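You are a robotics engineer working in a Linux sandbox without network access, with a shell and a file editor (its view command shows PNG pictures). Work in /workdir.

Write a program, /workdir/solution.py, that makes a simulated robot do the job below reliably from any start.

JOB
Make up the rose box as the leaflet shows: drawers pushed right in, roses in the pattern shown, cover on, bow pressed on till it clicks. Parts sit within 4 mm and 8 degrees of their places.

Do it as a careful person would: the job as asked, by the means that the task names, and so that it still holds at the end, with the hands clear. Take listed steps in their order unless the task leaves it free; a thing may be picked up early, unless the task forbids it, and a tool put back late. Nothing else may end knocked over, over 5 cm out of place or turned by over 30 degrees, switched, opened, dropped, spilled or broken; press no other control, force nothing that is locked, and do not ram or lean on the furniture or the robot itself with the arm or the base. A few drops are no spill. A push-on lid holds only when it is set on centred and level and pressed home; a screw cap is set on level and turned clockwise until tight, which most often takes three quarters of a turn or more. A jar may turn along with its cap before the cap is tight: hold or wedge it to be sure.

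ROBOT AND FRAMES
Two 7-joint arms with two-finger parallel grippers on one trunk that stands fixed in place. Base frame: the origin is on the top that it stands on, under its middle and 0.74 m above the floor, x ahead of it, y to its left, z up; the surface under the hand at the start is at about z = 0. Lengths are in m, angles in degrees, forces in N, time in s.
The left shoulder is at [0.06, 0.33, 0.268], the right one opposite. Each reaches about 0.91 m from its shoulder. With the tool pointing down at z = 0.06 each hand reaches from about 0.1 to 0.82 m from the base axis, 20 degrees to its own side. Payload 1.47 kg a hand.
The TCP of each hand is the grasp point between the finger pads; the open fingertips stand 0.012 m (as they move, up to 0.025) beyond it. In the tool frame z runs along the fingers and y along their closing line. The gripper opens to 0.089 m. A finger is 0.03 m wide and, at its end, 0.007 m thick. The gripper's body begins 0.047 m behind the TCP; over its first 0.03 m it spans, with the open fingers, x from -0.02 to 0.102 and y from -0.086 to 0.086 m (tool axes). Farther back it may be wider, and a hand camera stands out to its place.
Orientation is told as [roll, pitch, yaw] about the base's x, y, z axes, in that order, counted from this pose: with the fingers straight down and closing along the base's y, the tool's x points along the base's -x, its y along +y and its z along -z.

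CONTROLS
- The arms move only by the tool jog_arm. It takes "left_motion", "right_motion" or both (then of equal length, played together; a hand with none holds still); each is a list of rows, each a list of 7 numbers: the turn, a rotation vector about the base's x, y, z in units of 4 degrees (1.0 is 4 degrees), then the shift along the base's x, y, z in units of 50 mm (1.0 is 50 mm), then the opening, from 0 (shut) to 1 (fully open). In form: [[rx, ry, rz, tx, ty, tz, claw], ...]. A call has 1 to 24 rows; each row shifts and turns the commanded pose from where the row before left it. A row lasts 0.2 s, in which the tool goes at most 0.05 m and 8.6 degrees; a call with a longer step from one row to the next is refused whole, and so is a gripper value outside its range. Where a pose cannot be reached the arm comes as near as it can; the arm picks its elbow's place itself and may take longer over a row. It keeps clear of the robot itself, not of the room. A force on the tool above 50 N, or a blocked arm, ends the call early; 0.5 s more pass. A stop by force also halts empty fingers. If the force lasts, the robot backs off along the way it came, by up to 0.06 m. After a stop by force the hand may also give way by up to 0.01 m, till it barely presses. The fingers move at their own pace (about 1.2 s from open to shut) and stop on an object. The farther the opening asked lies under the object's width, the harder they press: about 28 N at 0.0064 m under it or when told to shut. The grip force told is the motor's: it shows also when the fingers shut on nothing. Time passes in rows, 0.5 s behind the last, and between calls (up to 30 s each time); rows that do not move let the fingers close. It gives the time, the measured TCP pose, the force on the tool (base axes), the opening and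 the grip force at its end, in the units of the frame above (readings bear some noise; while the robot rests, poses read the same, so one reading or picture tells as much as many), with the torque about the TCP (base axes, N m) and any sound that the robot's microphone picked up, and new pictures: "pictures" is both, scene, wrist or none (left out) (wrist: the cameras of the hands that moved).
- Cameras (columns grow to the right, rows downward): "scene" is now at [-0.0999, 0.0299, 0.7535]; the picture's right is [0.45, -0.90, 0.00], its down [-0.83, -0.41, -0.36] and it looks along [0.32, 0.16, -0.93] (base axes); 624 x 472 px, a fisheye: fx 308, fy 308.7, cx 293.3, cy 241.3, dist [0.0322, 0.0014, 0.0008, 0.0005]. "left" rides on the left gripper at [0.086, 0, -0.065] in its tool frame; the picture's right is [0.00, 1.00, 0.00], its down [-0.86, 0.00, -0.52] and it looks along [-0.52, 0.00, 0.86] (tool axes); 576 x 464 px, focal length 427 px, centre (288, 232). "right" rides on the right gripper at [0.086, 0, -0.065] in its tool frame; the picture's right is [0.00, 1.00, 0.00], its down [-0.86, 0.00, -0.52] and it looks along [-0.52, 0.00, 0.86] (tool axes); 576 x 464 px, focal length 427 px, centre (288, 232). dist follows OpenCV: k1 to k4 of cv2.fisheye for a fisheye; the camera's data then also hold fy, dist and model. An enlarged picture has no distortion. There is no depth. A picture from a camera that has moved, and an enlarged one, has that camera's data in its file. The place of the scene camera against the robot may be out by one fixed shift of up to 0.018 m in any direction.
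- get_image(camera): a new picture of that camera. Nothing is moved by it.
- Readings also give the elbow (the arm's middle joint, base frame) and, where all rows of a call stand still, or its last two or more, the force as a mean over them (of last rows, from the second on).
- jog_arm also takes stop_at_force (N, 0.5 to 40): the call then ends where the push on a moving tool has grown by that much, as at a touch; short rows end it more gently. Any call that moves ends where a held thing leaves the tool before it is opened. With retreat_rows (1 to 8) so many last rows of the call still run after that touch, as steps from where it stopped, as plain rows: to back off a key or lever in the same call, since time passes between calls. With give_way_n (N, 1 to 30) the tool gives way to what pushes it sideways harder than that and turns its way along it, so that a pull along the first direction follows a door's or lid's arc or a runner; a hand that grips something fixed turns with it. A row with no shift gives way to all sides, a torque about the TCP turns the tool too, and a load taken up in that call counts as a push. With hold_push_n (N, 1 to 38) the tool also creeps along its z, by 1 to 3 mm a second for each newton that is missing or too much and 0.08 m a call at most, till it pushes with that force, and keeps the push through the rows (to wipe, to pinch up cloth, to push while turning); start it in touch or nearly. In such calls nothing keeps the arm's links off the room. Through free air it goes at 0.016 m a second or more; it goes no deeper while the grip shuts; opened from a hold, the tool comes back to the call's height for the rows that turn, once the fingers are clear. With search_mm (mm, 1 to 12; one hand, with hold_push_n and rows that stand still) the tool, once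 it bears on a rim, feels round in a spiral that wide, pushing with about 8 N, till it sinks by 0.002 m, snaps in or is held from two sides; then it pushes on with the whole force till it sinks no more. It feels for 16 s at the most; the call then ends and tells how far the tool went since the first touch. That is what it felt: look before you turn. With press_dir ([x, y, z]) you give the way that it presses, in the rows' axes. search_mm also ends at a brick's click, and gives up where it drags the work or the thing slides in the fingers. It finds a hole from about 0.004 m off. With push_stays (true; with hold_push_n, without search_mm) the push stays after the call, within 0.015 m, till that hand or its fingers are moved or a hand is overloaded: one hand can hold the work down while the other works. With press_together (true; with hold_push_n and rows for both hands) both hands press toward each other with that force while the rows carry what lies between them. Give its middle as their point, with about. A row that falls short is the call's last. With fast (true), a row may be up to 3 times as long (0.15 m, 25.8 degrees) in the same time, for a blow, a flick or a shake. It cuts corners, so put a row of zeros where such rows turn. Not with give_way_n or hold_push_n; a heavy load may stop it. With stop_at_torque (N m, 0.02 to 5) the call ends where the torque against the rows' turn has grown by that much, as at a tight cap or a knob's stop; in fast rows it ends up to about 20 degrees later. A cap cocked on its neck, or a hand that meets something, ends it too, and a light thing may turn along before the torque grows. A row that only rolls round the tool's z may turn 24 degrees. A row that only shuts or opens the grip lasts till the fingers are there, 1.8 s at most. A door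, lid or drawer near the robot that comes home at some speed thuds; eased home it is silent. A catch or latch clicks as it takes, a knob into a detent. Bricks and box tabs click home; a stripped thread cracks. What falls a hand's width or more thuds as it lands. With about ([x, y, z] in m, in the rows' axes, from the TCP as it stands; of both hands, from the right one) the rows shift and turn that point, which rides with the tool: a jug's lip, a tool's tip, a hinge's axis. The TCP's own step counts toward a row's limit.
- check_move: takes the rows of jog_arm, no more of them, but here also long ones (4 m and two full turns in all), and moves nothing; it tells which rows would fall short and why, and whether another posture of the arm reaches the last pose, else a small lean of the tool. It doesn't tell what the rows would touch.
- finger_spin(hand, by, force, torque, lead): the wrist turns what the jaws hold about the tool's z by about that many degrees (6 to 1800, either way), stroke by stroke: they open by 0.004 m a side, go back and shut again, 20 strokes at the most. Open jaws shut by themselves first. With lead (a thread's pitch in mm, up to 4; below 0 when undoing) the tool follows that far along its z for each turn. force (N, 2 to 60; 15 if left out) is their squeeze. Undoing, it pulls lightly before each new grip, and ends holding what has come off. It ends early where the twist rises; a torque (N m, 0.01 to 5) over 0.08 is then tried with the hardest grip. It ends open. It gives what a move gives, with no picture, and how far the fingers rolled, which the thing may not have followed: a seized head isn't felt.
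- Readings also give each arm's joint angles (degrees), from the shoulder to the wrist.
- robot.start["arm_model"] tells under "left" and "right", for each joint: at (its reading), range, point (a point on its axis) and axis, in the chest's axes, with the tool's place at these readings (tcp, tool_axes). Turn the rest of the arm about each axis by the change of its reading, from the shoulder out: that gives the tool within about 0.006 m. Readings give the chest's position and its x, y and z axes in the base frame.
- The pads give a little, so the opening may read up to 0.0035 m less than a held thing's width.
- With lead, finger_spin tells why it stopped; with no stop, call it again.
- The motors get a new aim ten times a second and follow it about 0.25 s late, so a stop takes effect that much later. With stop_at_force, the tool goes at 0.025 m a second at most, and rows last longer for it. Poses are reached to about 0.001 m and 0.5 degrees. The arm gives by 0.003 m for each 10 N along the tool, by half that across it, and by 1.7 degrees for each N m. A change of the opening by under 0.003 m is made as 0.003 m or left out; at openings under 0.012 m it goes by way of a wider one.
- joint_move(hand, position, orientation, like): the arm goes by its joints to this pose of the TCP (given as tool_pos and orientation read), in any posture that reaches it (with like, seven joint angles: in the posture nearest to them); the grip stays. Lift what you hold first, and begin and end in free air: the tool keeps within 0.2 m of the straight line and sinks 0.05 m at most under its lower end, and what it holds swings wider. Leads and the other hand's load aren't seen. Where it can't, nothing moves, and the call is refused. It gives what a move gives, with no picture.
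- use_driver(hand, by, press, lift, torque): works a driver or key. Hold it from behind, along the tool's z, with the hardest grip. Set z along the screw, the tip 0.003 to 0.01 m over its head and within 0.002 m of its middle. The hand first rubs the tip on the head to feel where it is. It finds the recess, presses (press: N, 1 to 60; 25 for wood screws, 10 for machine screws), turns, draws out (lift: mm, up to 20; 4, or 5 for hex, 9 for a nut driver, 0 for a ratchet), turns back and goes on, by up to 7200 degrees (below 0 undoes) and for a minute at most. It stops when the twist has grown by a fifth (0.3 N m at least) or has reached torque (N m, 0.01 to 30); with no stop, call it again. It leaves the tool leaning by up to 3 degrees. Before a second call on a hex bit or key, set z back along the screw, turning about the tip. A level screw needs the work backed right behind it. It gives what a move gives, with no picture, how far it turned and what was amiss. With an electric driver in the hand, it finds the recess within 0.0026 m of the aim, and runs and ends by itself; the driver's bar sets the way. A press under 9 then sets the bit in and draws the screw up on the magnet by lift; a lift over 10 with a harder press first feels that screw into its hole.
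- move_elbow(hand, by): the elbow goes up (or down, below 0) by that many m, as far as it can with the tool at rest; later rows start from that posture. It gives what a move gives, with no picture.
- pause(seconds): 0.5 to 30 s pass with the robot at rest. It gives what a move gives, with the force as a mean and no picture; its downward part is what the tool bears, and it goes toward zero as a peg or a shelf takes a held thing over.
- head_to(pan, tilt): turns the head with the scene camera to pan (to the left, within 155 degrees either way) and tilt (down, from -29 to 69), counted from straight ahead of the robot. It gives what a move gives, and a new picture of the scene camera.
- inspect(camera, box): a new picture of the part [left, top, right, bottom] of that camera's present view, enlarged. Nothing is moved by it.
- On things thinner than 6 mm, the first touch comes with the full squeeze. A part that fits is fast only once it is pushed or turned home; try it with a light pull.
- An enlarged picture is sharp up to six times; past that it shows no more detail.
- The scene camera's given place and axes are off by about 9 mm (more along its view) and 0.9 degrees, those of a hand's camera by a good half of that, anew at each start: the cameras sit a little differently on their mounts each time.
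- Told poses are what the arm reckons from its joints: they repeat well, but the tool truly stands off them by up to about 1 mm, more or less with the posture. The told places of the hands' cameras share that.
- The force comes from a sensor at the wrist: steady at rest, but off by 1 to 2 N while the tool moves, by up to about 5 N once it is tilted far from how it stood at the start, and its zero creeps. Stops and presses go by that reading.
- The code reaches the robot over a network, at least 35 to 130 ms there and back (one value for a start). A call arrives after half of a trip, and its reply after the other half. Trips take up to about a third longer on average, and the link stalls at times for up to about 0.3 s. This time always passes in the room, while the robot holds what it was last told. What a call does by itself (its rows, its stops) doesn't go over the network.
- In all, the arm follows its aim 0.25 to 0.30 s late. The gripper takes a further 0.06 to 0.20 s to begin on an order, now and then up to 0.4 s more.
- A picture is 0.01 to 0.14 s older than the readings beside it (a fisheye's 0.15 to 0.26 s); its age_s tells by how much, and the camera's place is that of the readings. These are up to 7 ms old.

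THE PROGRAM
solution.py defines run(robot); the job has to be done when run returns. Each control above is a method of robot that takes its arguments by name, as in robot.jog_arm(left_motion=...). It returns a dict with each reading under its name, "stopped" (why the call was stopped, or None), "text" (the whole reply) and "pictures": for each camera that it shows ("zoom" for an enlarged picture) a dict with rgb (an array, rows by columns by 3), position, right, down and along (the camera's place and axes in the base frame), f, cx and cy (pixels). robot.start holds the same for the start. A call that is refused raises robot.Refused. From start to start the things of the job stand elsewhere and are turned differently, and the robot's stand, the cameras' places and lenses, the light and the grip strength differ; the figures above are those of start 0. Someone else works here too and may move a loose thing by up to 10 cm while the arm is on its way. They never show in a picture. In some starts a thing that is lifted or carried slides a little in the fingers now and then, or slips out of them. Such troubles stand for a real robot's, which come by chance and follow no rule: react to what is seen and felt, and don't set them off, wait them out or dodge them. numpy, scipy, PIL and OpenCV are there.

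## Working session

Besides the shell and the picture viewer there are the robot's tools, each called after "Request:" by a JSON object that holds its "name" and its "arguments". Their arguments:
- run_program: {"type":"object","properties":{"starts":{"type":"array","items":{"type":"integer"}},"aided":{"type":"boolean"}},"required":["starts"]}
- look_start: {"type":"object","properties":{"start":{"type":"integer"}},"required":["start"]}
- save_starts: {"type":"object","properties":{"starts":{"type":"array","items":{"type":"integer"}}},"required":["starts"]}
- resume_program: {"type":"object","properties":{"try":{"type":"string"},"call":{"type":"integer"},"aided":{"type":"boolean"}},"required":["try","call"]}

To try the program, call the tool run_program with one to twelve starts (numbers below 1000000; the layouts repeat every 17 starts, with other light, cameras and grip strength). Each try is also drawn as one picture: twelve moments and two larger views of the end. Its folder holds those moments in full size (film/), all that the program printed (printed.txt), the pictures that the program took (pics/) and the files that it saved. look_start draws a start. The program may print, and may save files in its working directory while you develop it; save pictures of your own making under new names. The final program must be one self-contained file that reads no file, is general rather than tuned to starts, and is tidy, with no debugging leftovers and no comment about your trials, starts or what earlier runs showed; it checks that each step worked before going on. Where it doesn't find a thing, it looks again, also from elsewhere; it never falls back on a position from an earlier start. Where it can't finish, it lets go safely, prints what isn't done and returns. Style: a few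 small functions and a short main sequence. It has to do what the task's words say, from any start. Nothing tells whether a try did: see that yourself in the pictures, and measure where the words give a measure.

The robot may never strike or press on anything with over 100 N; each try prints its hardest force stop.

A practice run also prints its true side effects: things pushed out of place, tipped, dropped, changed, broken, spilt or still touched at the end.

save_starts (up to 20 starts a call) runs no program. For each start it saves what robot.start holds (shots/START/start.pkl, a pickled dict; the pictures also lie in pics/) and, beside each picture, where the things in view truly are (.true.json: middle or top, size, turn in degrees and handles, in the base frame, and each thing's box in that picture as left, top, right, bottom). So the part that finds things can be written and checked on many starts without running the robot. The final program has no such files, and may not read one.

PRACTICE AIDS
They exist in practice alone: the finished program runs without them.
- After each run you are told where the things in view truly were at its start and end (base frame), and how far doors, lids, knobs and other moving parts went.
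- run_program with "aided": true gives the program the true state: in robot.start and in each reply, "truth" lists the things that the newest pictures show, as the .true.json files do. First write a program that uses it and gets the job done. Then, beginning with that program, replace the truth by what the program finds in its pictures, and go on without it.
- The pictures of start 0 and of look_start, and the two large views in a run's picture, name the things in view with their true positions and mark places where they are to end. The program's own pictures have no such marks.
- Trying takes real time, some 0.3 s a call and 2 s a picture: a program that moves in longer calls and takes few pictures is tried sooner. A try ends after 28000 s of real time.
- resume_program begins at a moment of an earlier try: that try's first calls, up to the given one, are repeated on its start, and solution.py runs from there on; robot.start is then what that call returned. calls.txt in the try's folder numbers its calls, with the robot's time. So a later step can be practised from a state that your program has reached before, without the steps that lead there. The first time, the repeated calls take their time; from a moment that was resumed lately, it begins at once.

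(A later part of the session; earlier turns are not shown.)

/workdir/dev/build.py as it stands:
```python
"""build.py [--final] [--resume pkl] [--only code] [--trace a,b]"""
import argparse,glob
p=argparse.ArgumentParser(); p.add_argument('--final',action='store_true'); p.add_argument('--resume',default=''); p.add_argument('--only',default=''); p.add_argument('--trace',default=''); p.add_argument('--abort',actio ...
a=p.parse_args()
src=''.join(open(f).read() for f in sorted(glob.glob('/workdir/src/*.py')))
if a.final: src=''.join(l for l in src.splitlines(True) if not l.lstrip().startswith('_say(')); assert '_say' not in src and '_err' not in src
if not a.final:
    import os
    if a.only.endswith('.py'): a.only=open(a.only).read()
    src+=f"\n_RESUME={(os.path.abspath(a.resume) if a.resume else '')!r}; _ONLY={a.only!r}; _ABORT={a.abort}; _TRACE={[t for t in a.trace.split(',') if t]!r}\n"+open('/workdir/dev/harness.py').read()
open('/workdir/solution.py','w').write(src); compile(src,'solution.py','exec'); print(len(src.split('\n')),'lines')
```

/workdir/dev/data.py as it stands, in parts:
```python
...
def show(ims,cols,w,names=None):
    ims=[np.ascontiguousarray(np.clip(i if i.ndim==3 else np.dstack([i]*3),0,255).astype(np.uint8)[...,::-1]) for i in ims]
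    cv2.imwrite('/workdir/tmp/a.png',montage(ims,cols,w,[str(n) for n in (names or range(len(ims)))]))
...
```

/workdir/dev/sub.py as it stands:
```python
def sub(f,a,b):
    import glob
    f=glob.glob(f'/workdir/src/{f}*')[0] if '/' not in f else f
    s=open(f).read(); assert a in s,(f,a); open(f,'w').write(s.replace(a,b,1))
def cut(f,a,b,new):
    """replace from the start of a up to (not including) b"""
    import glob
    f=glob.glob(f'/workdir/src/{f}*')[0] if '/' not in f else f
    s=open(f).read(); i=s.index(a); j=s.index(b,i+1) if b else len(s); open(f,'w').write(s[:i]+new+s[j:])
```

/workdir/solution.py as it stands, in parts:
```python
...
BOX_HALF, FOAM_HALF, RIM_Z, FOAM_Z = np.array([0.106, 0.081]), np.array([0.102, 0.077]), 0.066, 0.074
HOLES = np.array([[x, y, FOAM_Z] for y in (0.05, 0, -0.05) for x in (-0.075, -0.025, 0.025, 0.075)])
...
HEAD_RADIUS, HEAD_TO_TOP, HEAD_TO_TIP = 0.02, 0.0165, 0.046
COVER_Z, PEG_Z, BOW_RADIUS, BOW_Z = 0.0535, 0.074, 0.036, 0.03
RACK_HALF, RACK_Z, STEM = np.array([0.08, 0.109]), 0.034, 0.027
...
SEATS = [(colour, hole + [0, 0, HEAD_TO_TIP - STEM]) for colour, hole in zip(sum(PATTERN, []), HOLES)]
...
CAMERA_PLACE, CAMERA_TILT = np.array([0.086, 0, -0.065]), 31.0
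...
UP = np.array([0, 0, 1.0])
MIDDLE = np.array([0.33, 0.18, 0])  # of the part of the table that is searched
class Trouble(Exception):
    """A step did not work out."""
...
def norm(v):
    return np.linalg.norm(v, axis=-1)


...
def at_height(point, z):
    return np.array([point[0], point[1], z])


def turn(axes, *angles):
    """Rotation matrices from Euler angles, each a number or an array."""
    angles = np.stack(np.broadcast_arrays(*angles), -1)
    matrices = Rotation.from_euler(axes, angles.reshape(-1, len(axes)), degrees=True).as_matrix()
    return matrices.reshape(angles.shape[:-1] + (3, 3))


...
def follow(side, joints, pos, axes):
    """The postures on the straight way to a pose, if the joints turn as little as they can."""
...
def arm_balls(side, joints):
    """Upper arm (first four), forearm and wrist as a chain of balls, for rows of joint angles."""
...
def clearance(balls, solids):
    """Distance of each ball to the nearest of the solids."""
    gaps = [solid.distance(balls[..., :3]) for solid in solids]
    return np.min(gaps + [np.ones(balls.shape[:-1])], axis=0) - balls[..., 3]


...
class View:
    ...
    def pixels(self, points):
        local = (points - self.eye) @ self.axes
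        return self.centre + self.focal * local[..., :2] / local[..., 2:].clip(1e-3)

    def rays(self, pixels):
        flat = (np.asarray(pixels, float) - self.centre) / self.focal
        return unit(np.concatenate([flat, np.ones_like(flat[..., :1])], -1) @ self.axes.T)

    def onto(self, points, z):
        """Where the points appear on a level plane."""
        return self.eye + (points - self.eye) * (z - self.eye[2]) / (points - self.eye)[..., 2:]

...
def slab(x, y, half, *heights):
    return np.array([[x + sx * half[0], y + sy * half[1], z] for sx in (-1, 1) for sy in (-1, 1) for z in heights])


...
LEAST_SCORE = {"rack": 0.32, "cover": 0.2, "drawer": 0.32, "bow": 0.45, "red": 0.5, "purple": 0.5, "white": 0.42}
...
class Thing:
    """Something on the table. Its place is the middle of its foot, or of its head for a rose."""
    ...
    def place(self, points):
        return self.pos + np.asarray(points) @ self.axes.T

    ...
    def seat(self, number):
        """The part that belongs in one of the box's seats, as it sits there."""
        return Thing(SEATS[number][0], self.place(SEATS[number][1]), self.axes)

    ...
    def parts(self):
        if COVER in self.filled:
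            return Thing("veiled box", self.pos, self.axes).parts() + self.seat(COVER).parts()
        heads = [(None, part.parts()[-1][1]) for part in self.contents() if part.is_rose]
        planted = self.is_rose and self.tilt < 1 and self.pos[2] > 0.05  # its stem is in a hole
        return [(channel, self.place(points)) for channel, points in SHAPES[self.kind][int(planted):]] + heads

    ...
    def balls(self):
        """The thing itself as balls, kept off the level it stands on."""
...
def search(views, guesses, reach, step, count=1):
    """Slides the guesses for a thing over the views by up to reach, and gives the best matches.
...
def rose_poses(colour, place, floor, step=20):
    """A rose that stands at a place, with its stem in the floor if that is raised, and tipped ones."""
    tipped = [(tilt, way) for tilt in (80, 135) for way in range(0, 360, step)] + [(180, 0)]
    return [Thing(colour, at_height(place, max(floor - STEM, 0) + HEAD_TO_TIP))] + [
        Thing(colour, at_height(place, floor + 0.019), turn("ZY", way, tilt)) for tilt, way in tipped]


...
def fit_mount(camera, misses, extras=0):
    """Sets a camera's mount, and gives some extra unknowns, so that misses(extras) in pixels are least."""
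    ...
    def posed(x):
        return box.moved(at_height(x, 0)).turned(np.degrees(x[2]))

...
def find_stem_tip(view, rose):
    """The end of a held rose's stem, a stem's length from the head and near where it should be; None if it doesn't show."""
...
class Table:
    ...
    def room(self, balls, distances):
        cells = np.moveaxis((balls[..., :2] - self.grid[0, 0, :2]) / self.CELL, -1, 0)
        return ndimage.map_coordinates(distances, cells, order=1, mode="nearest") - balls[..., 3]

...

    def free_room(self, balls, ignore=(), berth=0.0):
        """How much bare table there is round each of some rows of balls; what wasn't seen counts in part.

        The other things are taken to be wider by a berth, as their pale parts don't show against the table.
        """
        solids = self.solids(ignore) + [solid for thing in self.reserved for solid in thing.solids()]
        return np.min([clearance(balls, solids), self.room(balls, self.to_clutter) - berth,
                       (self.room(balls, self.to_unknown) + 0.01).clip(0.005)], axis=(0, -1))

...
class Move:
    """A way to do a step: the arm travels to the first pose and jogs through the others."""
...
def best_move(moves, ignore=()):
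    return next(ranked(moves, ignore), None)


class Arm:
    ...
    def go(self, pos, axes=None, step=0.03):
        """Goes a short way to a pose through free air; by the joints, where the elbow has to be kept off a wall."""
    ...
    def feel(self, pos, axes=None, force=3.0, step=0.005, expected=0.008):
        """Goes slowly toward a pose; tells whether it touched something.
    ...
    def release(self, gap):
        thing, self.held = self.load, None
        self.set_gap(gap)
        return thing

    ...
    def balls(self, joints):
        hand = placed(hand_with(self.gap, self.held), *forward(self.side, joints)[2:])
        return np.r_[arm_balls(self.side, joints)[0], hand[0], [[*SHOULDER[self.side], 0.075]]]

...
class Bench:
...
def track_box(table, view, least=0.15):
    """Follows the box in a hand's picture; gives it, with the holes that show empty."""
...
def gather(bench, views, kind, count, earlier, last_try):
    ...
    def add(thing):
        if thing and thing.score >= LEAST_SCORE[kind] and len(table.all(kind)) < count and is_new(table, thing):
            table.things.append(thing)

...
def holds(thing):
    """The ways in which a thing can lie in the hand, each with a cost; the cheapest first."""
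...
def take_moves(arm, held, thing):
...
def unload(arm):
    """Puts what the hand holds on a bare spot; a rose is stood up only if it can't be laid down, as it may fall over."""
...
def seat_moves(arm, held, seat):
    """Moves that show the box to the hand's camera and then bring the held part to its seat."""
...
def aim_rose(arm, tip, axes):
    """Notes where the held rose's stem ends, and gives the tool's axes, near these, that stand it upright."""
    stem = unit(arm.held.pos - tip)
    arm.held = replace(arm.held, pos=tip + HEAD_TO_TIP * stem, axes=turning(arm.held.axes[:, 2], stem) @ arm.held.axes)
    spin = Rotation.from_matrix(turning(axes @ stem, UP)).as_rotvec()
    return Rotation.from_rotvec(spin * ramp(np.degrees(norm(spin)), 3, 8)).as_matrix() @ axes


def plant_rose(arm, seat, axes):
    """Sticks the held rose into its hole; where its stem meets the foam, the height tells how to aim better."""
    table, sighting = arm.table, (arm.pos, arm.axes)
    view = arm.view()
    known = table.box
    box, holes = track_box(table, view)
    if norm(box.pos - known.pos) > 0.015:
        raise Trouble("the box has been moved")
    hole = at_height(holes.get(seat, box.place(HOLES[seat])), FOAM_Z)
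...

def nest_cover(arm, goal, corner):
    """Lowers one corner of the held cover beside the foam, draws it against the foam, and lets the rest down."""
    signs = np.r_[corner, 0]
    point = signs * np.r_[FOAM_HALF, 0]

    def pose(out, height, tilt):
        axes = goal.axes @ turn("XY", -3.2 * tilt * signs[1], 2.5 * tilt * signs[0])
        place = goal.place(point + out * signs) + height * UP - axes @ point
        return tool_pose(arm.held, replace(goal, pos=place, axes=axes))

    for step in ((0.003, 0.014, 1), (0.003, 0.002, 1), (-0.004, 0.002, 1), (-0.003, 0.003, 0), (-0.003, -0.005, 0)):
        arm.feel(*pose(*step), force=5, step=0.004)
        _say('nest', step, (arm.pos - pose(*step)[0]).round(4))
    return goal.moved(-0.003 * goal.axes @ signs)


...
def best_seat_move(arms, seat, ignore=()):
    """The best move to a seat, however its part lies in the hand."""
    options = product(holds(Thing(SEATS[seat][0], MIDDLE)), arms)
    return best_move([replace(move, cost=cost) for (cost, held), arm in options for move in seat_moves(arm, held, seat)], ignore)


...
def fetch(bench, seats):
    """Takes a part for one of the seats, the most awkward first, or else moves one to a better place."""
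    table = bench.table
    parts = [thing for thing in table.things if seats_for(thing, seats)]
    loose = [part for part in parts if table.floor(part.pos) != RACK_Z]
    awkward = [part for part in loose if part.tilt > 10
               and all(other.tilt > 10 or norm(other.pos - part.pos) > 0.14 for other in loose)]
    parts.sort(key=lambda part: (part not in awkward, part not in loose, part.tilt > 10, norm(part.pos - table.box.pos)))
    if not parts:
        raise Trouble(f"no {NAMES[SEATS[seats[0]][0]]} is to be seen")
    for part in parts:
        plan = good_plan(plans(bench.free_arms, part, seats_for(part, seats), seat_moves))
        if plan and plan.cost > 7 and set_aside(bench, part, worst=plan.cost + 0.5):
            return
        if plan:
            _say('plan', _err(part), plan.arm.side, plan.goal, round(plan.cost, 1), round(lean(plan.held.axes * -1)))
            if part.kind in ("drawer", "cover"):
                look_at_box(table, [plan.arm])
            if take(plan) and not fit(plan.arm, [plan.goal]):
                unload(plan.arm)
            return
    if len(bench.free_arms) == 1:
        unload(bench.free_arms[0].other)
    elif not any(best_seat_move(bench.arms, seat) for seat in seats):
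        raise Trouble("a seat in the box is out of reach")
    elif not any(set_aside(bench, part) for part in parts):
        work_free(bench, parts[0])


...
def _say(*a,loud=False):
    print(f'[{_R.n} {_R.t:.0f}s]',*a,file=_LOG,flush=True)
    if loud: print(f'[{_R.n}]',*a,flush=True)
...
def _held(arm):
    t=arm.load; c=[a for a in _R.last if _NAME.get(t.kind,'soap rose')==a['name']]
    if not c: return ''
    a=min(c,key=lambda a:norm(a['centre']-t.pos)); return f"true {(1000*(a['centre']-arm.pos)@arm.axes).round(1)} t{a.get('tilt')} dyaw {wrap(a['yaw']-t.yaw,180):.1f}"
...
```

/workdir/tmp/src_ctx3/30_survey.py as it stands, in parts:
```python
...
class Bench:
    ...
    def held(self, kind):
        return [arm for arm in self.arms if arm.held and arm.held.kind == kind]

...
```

```bash
cd /workdir/dev && cat > ed.py <<'E'
from sub import *
sub('90','best_seat_move(bench.arms, seat) for','best_seat_move(bench.arms, seat, parts) for')
sub('30','thing.score >= LEAST_SCORE[kind] and len','thing.score >= LEAST_SCORE[thing.kind] and len')
E
python3 ed.py && python3 build.py --final && cd .. && (python3 -m pyflakes solution.py 2>&1 | head; awk 'length>120{print NR": "length}' solution.py | tr '\n' ' '); cat > dev/lint.py <<'E'
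import ast,re,collections
src=open('/workdir/solution.py').read(); tree=ast.parse(src)
words=collections.Counter(re.findall(r'[A-Za-z_]\w*',src))
print('once:',[w for w in {n.name for n in ast.walk(tree) if isinstance(n,(ast.FunctionDef,ast.ClassDef))}|{t.id for n in tree.body if isinstance(n,ast.Assign) for x in n.targets for t in ast.walk(x) if isinstance(t,ast.Name)}|{a.name.split('.')[0] for n in tree.body if isinstance(n,(ast.Import,ast.ImportFrom)) for a in n.names} if words[w]<2])
for f in ast.walk(tree):
    if isinstance(f,ast.FunctionDef):
        st={n.id for n in ast.walk(f) if isinstance(n,ast.Name) and isinstance(n.ctx,ast.Store)}|{a.arg for a in f.args.args}
        ld={n.id for n in ast.walk(f) if isinstance(n,ast.Name) and isinstance(n.ctx,ast.Load)}
        if st-ld-{'_','self'}: print(f.name,st-ld-{'_','self'})
        if f.end_lineno-f.lineno>28: print('long',f.name,f.end_lineno-f.lineno+1)
E
python3 dev/lint.py
```

```text
2192 lines
python3.13: No module named pyflakes
222: 122 382: 124 632: 121 645: 122 654: 124 753: 124 762: 126 764: 127 765: 124 868: 121 1450: 126 1460: 121 1476: 121 1504: 126 1586: 124 1629: 121 1762: 122 1977: 129 2098: 121 once: ['rays', 'numpy', 'run', 'BOW_Z']
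long search 32
long plant_rose 40
put_cover {'axes'}
```

```bash
cd /workdir && awk 'length>120{print NR": "$0}' solution.py; sed -n 235,310p src/16_things.py
```

```text
222: BEHIND = Block(np.array([-1, 0, 0]), (0.97, 0, 2), radius=0.09)  # the hands stay away from the mast and what is behind it
382:     return [(channel, slab(*s * way * (half - width), np.where(way, width, half), z)) for way in np.eye(2) for s in (-1, 1)]
632:         [view.pixels(posed(x).place(HOLES[numbers] - 0.0015 * UP)) - pixels for view, numbers, pixels in sightings]), 3))
645:         patch = box.place([[[x + u, -BOX_HALF[1], z] for u in np.linspace(-half, half, 9)] for z in (0.026, 0.03, 0.033)])
654:     """The end of a held rose's stem, a stem's length from the head and near where it should be; None if it doesn't show."""
753:         self.to_clutter, self.to_unknown = (ndimage.distance_transform_edt(~area) * self.CELL for area in (joined, unknown))
762:         """How far balls are from the other things, which may reach up as far as they hide the table from the scene camera."""
764:         behind = np.concatenate([balls[..., :3] + (balls[..., :3] - self.eye) * low / (self.eye[2] - low), balls[..., 3:]], -1)
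765:         return np.max([self.room(balls, self.to_clutter), self.room(behind, self.to_clutter) - 0.01, low[..., 0] - 0.28], 0)
868:         gaps = clearance(arm_balls(self.side, follow(self.side, self.joints, pos, axes))[:, 3:], self.table.walls).min(1)
1450:     """Tool axes to look with before a grip: the grip's own, or more upright ones if the camera would look along the table."""
1460:     skews = (0, 12, -12, 24, -24) if 45 < thing.tilt < 145 else [0]  # a lying rose turns along with the shutting fingers
1476:     return [Move(arm, [(pos + (grip.lift + 0.04) * UP, axes), (pos + 0.012 * UP, axes), (pos, axes)], 0, grip.wide, held)
1504:         taking = best_move(take_moves(arm, held, thing), ignore) if any(moves_to(arm, held, goal) for goal in goals) else None
1586:         return [Thing(thing.kind, 0.02 * UP, turn("ZY", way, 100 if thing.tilt > 120 else 80)) for way in range(0, 360, 45)]
1629:     """Puts what the hand holds on a bare spot; a rose is stood up only if it can't be laid down, as it may fall over."""
1762:         yield Move(arm, [(tip - 0.022 * axes[:, 2], axes) for tip in (start + 0.12 * UP, start, end)], 0.05 * abs(nod), 0)
1977:     return best_move([replace(move, cost=cost) for (cost, held), arm in options for move in seat_moves(arm, held, seat)], ignore)
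2098:     parts.sort(key=lambda part: (part not in awkward, part not in loose, part.tilt > 10, norm(part.pos - table.box.pos)))
            away = norm(grid - middle)
            ring = (away > 0.0065) & (away < 0.008)
            if norm(middle - hole) < 0.014 and away[blob].max() < 0.0068 and foam[ring].mean() > 0.7:
                found[number] = middle
    return found


def fit_to_holes(box, holes):
    """The box moved onto its holes as found; they set its yaw too where they lie far enough apart."""
    model, found = box.place(HOLES[list(holes)]), np.array(list(holes.values()))
    a, b = (points[:, 0] - points[:, 0].mean() + 1j * (points[:, 1] - points[:, 1].mean()) for points in (model, found))
    box = box.turned(np.angle((b * a.conj()).sum(), deg=True) if abs(a).max() > 0.04 else 0)
    return box.moved(at_height((found - box.place(HOLES[list(holes)])).mean(0), 0))


def fit_mount(camera, misses, extras=0):
    """Sets a camera's mount, and gives some extra unknowns, so that misses(extras) in pixels are least."""
    def errors(x):
        camera.mount = x[:7]
        return np.r_[np.ravel(misses(x[7:])), 0.4 * x[:7] / np.repeat([0.01, 0.005, 0.006], [3, 3, 1])]

    x = optimize.least_squares(errors, np.r_[camera.mount, np.zeros(extras)], loss="soft_l1", x_scale=0.01).x
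    camera.mount = x[:7]
    return x[7:]


def calibrate(camera, sightings, box):
    """Makes a hand camera's sightings (view, hole numbers, pixels) of the box agree; gives the box."""
    def posed(x):
        return box.moved(at_height(x, 0)).turned(np.degrees(x[2]))

    return posed(fit_mount(camera, lambda x: np.concatenate(
        [view.pixels(posed(x).place(HOLES[numbers] - 0.0015 * UP)) - pixels for view, numbers, pixels in sightings]), 3))


def align(view, things):
    """Makes the scene camera show things at the places where the hands' cameras have found them."""
    pairs = [(thing, search([view], [thing], 0.035, 0.002)[0]) for thing in things]
    pairs = [(thing.pos, view.pixels(match.pos)) for thing, match in pairs if match.score > 0.3]
    fit_mount(view.camera, lambda _: [view.pixels(place) - pixel for place, pixel in pairs])


def slot_evidence(view, box):
    """Above 0 if the box's front shows dark slots, below 0 if it shows a plain wall, else 0."""
    def light(x, half):
        patch = box.place([[[x + u, -BOX_HALF[1], z] for u in np.linspace(-half, half, 9)] for z in (0.026, 0.03, 0.033)])
        return np.median(view.sample("light", patch)) if view.sample("seen", patch).mean() > 0.7 else np.nan

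    if unit(view.eye - box.place([0, -BOX_HALF[1], 0.03])) @ -box.axes[:, 1] < 0.24:
        return 0.0
    return float(np.nan_to_num(0.82 - np.mean([light(x, 0.022) for x in SLOTS_X]) / light(0, 0.014)).clip(-0.3, 0.3))


def find_stem_tip(view, rose):
    """The end of a held rose's stem, a stem's length from the head and near where it should be; None if it doesn't show."""
    ahead = rose.place([0, 0, -0.034])
    ray = unit(ahead - view.eye)
    along = unit(np.cross(np.cross(ray, -rose.axes[:, 2]), ray))
    cells = square(np.zeros(3), 70, 0.0004)
    grid = ahead + cells[..., :1] * along + cells[..., 1:2] * np.cross(ray, along)
    green = cv2.morphologyEx(np.uint8(view.sample("green", grid) > 0.4), cv2.MORPH_OPEN, np.ones((4, 4)))
    labels, count = ndimage.label(green)
    sizes = np.bincount(labels[:, 45:96].ravel(), minlength=count + 1)[1:]
    if not count or sizes.max() < 60:
        return None
    stem = grid[labels == sizes.argmax() + 1]
    lengths = stem @ along
    ray = unit(stem[lengths > lengths.max() - 0.003].mean(0) - view.eye)
    points = view.eye + np.arange(0.08, 0.2, 0.0002)[:, None] * ray
    misses = ((norm(points - rose.pos) - HEAD_TO_TIP + 0.0005) / 0.0015) ** 2
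    return points[(misses + (norm(points - rose.place([0, 0, -HEAD_TO_TIP])) / 0.005) ** 2).argmin()]
```

```bash
cd /workdir/dev && cp -r ../src ../tmp/src_before_tidy && cat > ed.py <<'E'
from sub import *
sub('00','COVER_Z, PEG_Z, BOW_RADIUS, BOW_Z = 0.0535, 0.074, 0.036, 0.03','COVER_Z, PEG_Z, BOW_RADIUS = 0.0535, 0.074, 0.036')
sub('10','  # the hands stay away from the mast and what is behind it','  # the mast and what is behind it: no place for hands')
cut('15','    def rays(self','    def onto(','')
sub('16','''    return [(channel, slab(*s * way * (half - width), np.where(way, width, half), z)) for way in np.eye(2) for s in (-1, 1)]''','''    return [(channel, slab(*sign * way * (half - width), np.where(way, width, half), z))
            for way in np.eye(2) for sign in (-1, 1)]''')
cut('16','''    return posed(fit_mount(camera, lambda x''','def align','''    def misses(x):
        holes = posed(x).place(HOLES - 0.0015 * UP)
        return np.concatenate([view.pixels(holes[numbers]) - pixels for view, numbers, pixels in sightings])

    return posed(fit_mount(camera, misses, 3))


''')
sub('16','''        patch = box.place([[[x + u, -BOX_HALF[1], z] for u in np.linspace(-half, half, 9)] for z in (0.026, 0.03, 0.033)])''','''        along = np.linspace(x - half, x + half, 9)
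        patch = box.place([[[u, -BOX_HALF[1], z] for u in along] for z in (0.026, 0.03, 0.033)])''')
sub('16','''The end of a held rose's stem, a stem's length from the head and near where it should be; None if it doesn't show.''','''The end of a held rose's stem, a stem's length from the head and near where it should be; None if unseen.''')
sub('17','''        self.to_clutter, self.to_unknown = (ndimage.distance_transform_edt(~area) * self.CELL for area in (joined, unknown))''','''        self.to_clutter = ndimage.distance_transform_edt(~joined) * self.CELL
        self.to_unknown = ndimage.distance_transform_edt(~unknown) * self.CELL''')
cut('17','''        """How far balls are from the other things, which may''','    def free_room','''        """How far balls are from the other things, which may be as tall as the table that they hide lets them be."""
        low, behind = (balls[..., 2] - balls[..., 3]).clip(0, 0.3), balls.copy()
        behind[..., :3] += (balls[..., :3] - self.eye) * (low / (self.eye[2] - low))[..., None]
        return np.max([self.room(balls, self.to_clutter), self.room(behind, self.to_clutter) - 0.01, low - 0.28], 0)

''')
sub('20','''        gaps = clearance(arm_balls(self.side, follow(self.side, self.joints, pos, axes))[:, 3:], self.table.walls).min(1)''','''        links = arm_balls(self.side, follow(self.side, self.joints, pos, axes))
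        gaps = clearance(links[:, 3:], self.table.walls).min(1)''')
sub('40','''Tool axes to look with before a grip: the grip's own, or more upright ones if the camera would look along the table.''','''Tool axes to look with before a grip: its own, or more upright ones if the camera would look along the table.''')
sub('40','''  # a lying rose turns along with the shutting fingers''','''  # a lying rose turns as the fingers shut''')
sub('40','''    return [Move(arm, [(pos + (grip.lift + 0.04) * UP, axes), (pos + 0.012 * UP, axes), (pos, axes)], 0, grip.wide, held)''','''    return [Move(arm, [(pos + height * UP, axes) for height in (grip.lift + 0.04, 0.012, 0)], 0, grip.wide, held)''')
sub('40','''        taking = best_move(take_moves(arm, held, thing), ignore) if any(moves_to(arm, held, goal) for goal in goals) else None''','''        suits = any(moves_to(arm, held, goal) for goal in goals)
        taking = suits and best_move(take_moves(arm, held, thing), ignore)''')
sub('40','''        return [Thing(thing.kind, 0.02 * UP, turn("ZY", way, 100 if thing.tilt > 120 else 80)) for way in range(0, 360, 45)]''','''        tilt = 100 if thing.tilt > 120 else 80
        return [Thing(thing.kind, 0.02 * UP, turn("ZY", way, tilt)) for way in range(0, 360, 45)]''')
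sub('40','''a rose is stood up only if it can't be laid down, as it may fall over.''','''a rose is stood up only if it can't be laid down.''')
sub('50','''        yield Move(arm, [(tip - 0.022 * axes[:, 2], axes) for tip in (start + 0.12 * UP, start, end)], 0.05 * abs(nod), 0)''','''        poses = [(tip - 0.022 * axes[:, 2], axes) for tip in (start + 0.12 * UP, start, end)]
        yield Move(arm, poses, 0.05 * abs(nod), 0)''')
sub('60','''    options = product(holds(Thing(SEATS[seat][0], MIDDLE)), arms)
    return best_move([replace(move, cost=cost) for (cost, held), arm in options for move in seat_moves(arm, held, seat)], ignore)''','''    moves = [replace(move, cost=cost) for (cost, held), arm in product(holds(Thing(SEATS[seat][0], MIDDLE)), arms)
             for move in seat_moves(arm, held, seat)]
    return best_move(moves, ignore)''')
sub('90','''    parts.sort(key=lambda part: (part not in awkward, part not in loose, part.tilt > 10, norm(part.pos - table.box.pos)))''','''    parts.sort(key=lambda part: norm(part.pos - table.box.pos))
    parts.sort(key=lambda part: (part not in awkward, part not in loose, part.tilt > 10))''')
cut('50','def plant_rose','def nest_cover','''def stick_in(arm, hole, tip, axes):
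    """Feels the tip of the held rose's stem into a hole, and gives how deep it went.

    Where the stem meets the foam instead, the height tells how to aim better.
    """
    for offset in ((0, 0), (0, 0), (-3, 0), (3, 0), (0, 3), (0, -3)):
        axes = aim_rose(arm, tip, axes)
        above = hole - axes @ (tip + np.r_[offset, 0] / 1000)
        arm.go(above + 0.012 * UP, axes)
        below = above - (STEM + 0.006) * UP
        arm.feel(below, axes, expected=0.01)
        if 0.006 < above[2] - arm.pos[2] < STEM - 0.004:  # the stem rubs in its hole
            arm.feel(below, axes, force=6, expected=0.01)
        depth = above[2] - arm.pos[2]
        _say('depth', round(depth, 4), arm.readings[arm.side + '_ft_force'])
        if depth > 0.015:
            return depth
        ray = tip - CAMERA_PLACE
        tip = tip + ray * np.clip(depth - 0.001, -0.005, 0.005) / (axes @ ray)[2]
        arm.go(arm.pos + (0.01 + max(depth, 0)) * UP)
    raise Trouble("a rose does not find its hole")


def stands_in(view, goal):
    """Whether a picture shows a rose upright in its seat."""
    rose = search([view], rose_poses(goal.kind, goal.pos, FOAM_Z, 30), 0.02, 0.0015)[0]
    _say('planted', round(1000 * norm(rose.pos - goal.pos), 1), round(rose.score, 2), rose.tilt)
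    return rose.tilt < 1 and rose.score > 0.3 and norm(rose.pos - goal.pos) < 0.007


def plant_rose(arm, seat, axes):
    """Sticks the held rose into its hole, and looks whether it stands there."""
    known, sighting, view = arm.table.box, (arm.pos, arm.axes), arm.view()
    box, holes = track_box(arm.table, view)
    if norm(box.pos - known.pos) > 0.015:
        raise Trouble("the box has been moved")
    hole = at_height(holes.get(seat, box.place(HOLES[seat])), FOAM_Z)
    seen = find_stem_tip(view, arm.load)
    tip = (seen - arm.pos) @ arm.axes if seen is not None else arm.held.place([0, 0, -HEAD_TO_TIP])
    _say('tip', (tip * 1000).round(1), (arm.held.place([0, 0, -HEAD_TO_TIP]) * 1000).round(1), seen is not None, seat in holes, len(holes), _held(arm))
    if stick_in(arm, hole, tip, axes) > STEM + 0.0045:  # its head has not come down on the foam
        arm.go(*sighting)
        unload(arm)
        raise Trouble("a rose sits askew in the fingers")
    box.filled.add(seat)
    arm.release(0.042)
    arm.go(arm.pos + 0.04 * UP, step=0.01)
    arm.go(*sighting)
    if not stands_in(arm.view(), box.seat(seat)):
        box.filled.remove(seat)
        raise Trouble("a rose does not stand in its hole")


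''')
E
python3 ed.py && python3 build.py --final && cd .. && awk 'length>120{print NR": "length}' solution.py; python3 dev/lint.py; cd dev; python3 build.py --abort; grep -n "BOW_Z\|\.rays(" *.py | head -3; T=200 timeout 280 python3 -u k9.py 040_start59 2>&1 | tail -22 | cut -c1-150
```

```text
2208 lines
once: ['run', 'numpy']
long search 32
put_cover {'axes'}
2344 lines
ed.py:2:sub('00','COVER_Z, PEG_Z, BOW_RADIUS, BOW_Z = 0.0535, 0.074, 0.036, 0.03','COVER_Z, PEG_Z, BOW_RADIUS = 0.0535, 0.074, 0.036')
040_start59
   room 5.3 [0. 0. 0.] ['cover(0.24,0.10 t0 y-5)'] left 1
   set aside cover(0.24,0.10 t0 y-5) right [ 0.15 -0.51  0.  ] 3.6 166
   plan drawer(0.50,0.07 t0 y-179) left 12 4.3 180
   plan purple(0.42,0.33 t80 y84) left 2 5.0 160
   plan red(0.49,0.61 t0 y0) left 0 6.6 165
   plan white(0.36,0.55 t0 y0) left 4 6.5 165
   plan purple(0.36,0.49 t0 y0) left 8 4.2 165
   plan cover(0.15,-0.51 t0 y90) right 14 5.1 166
   DONE
   96 s
```

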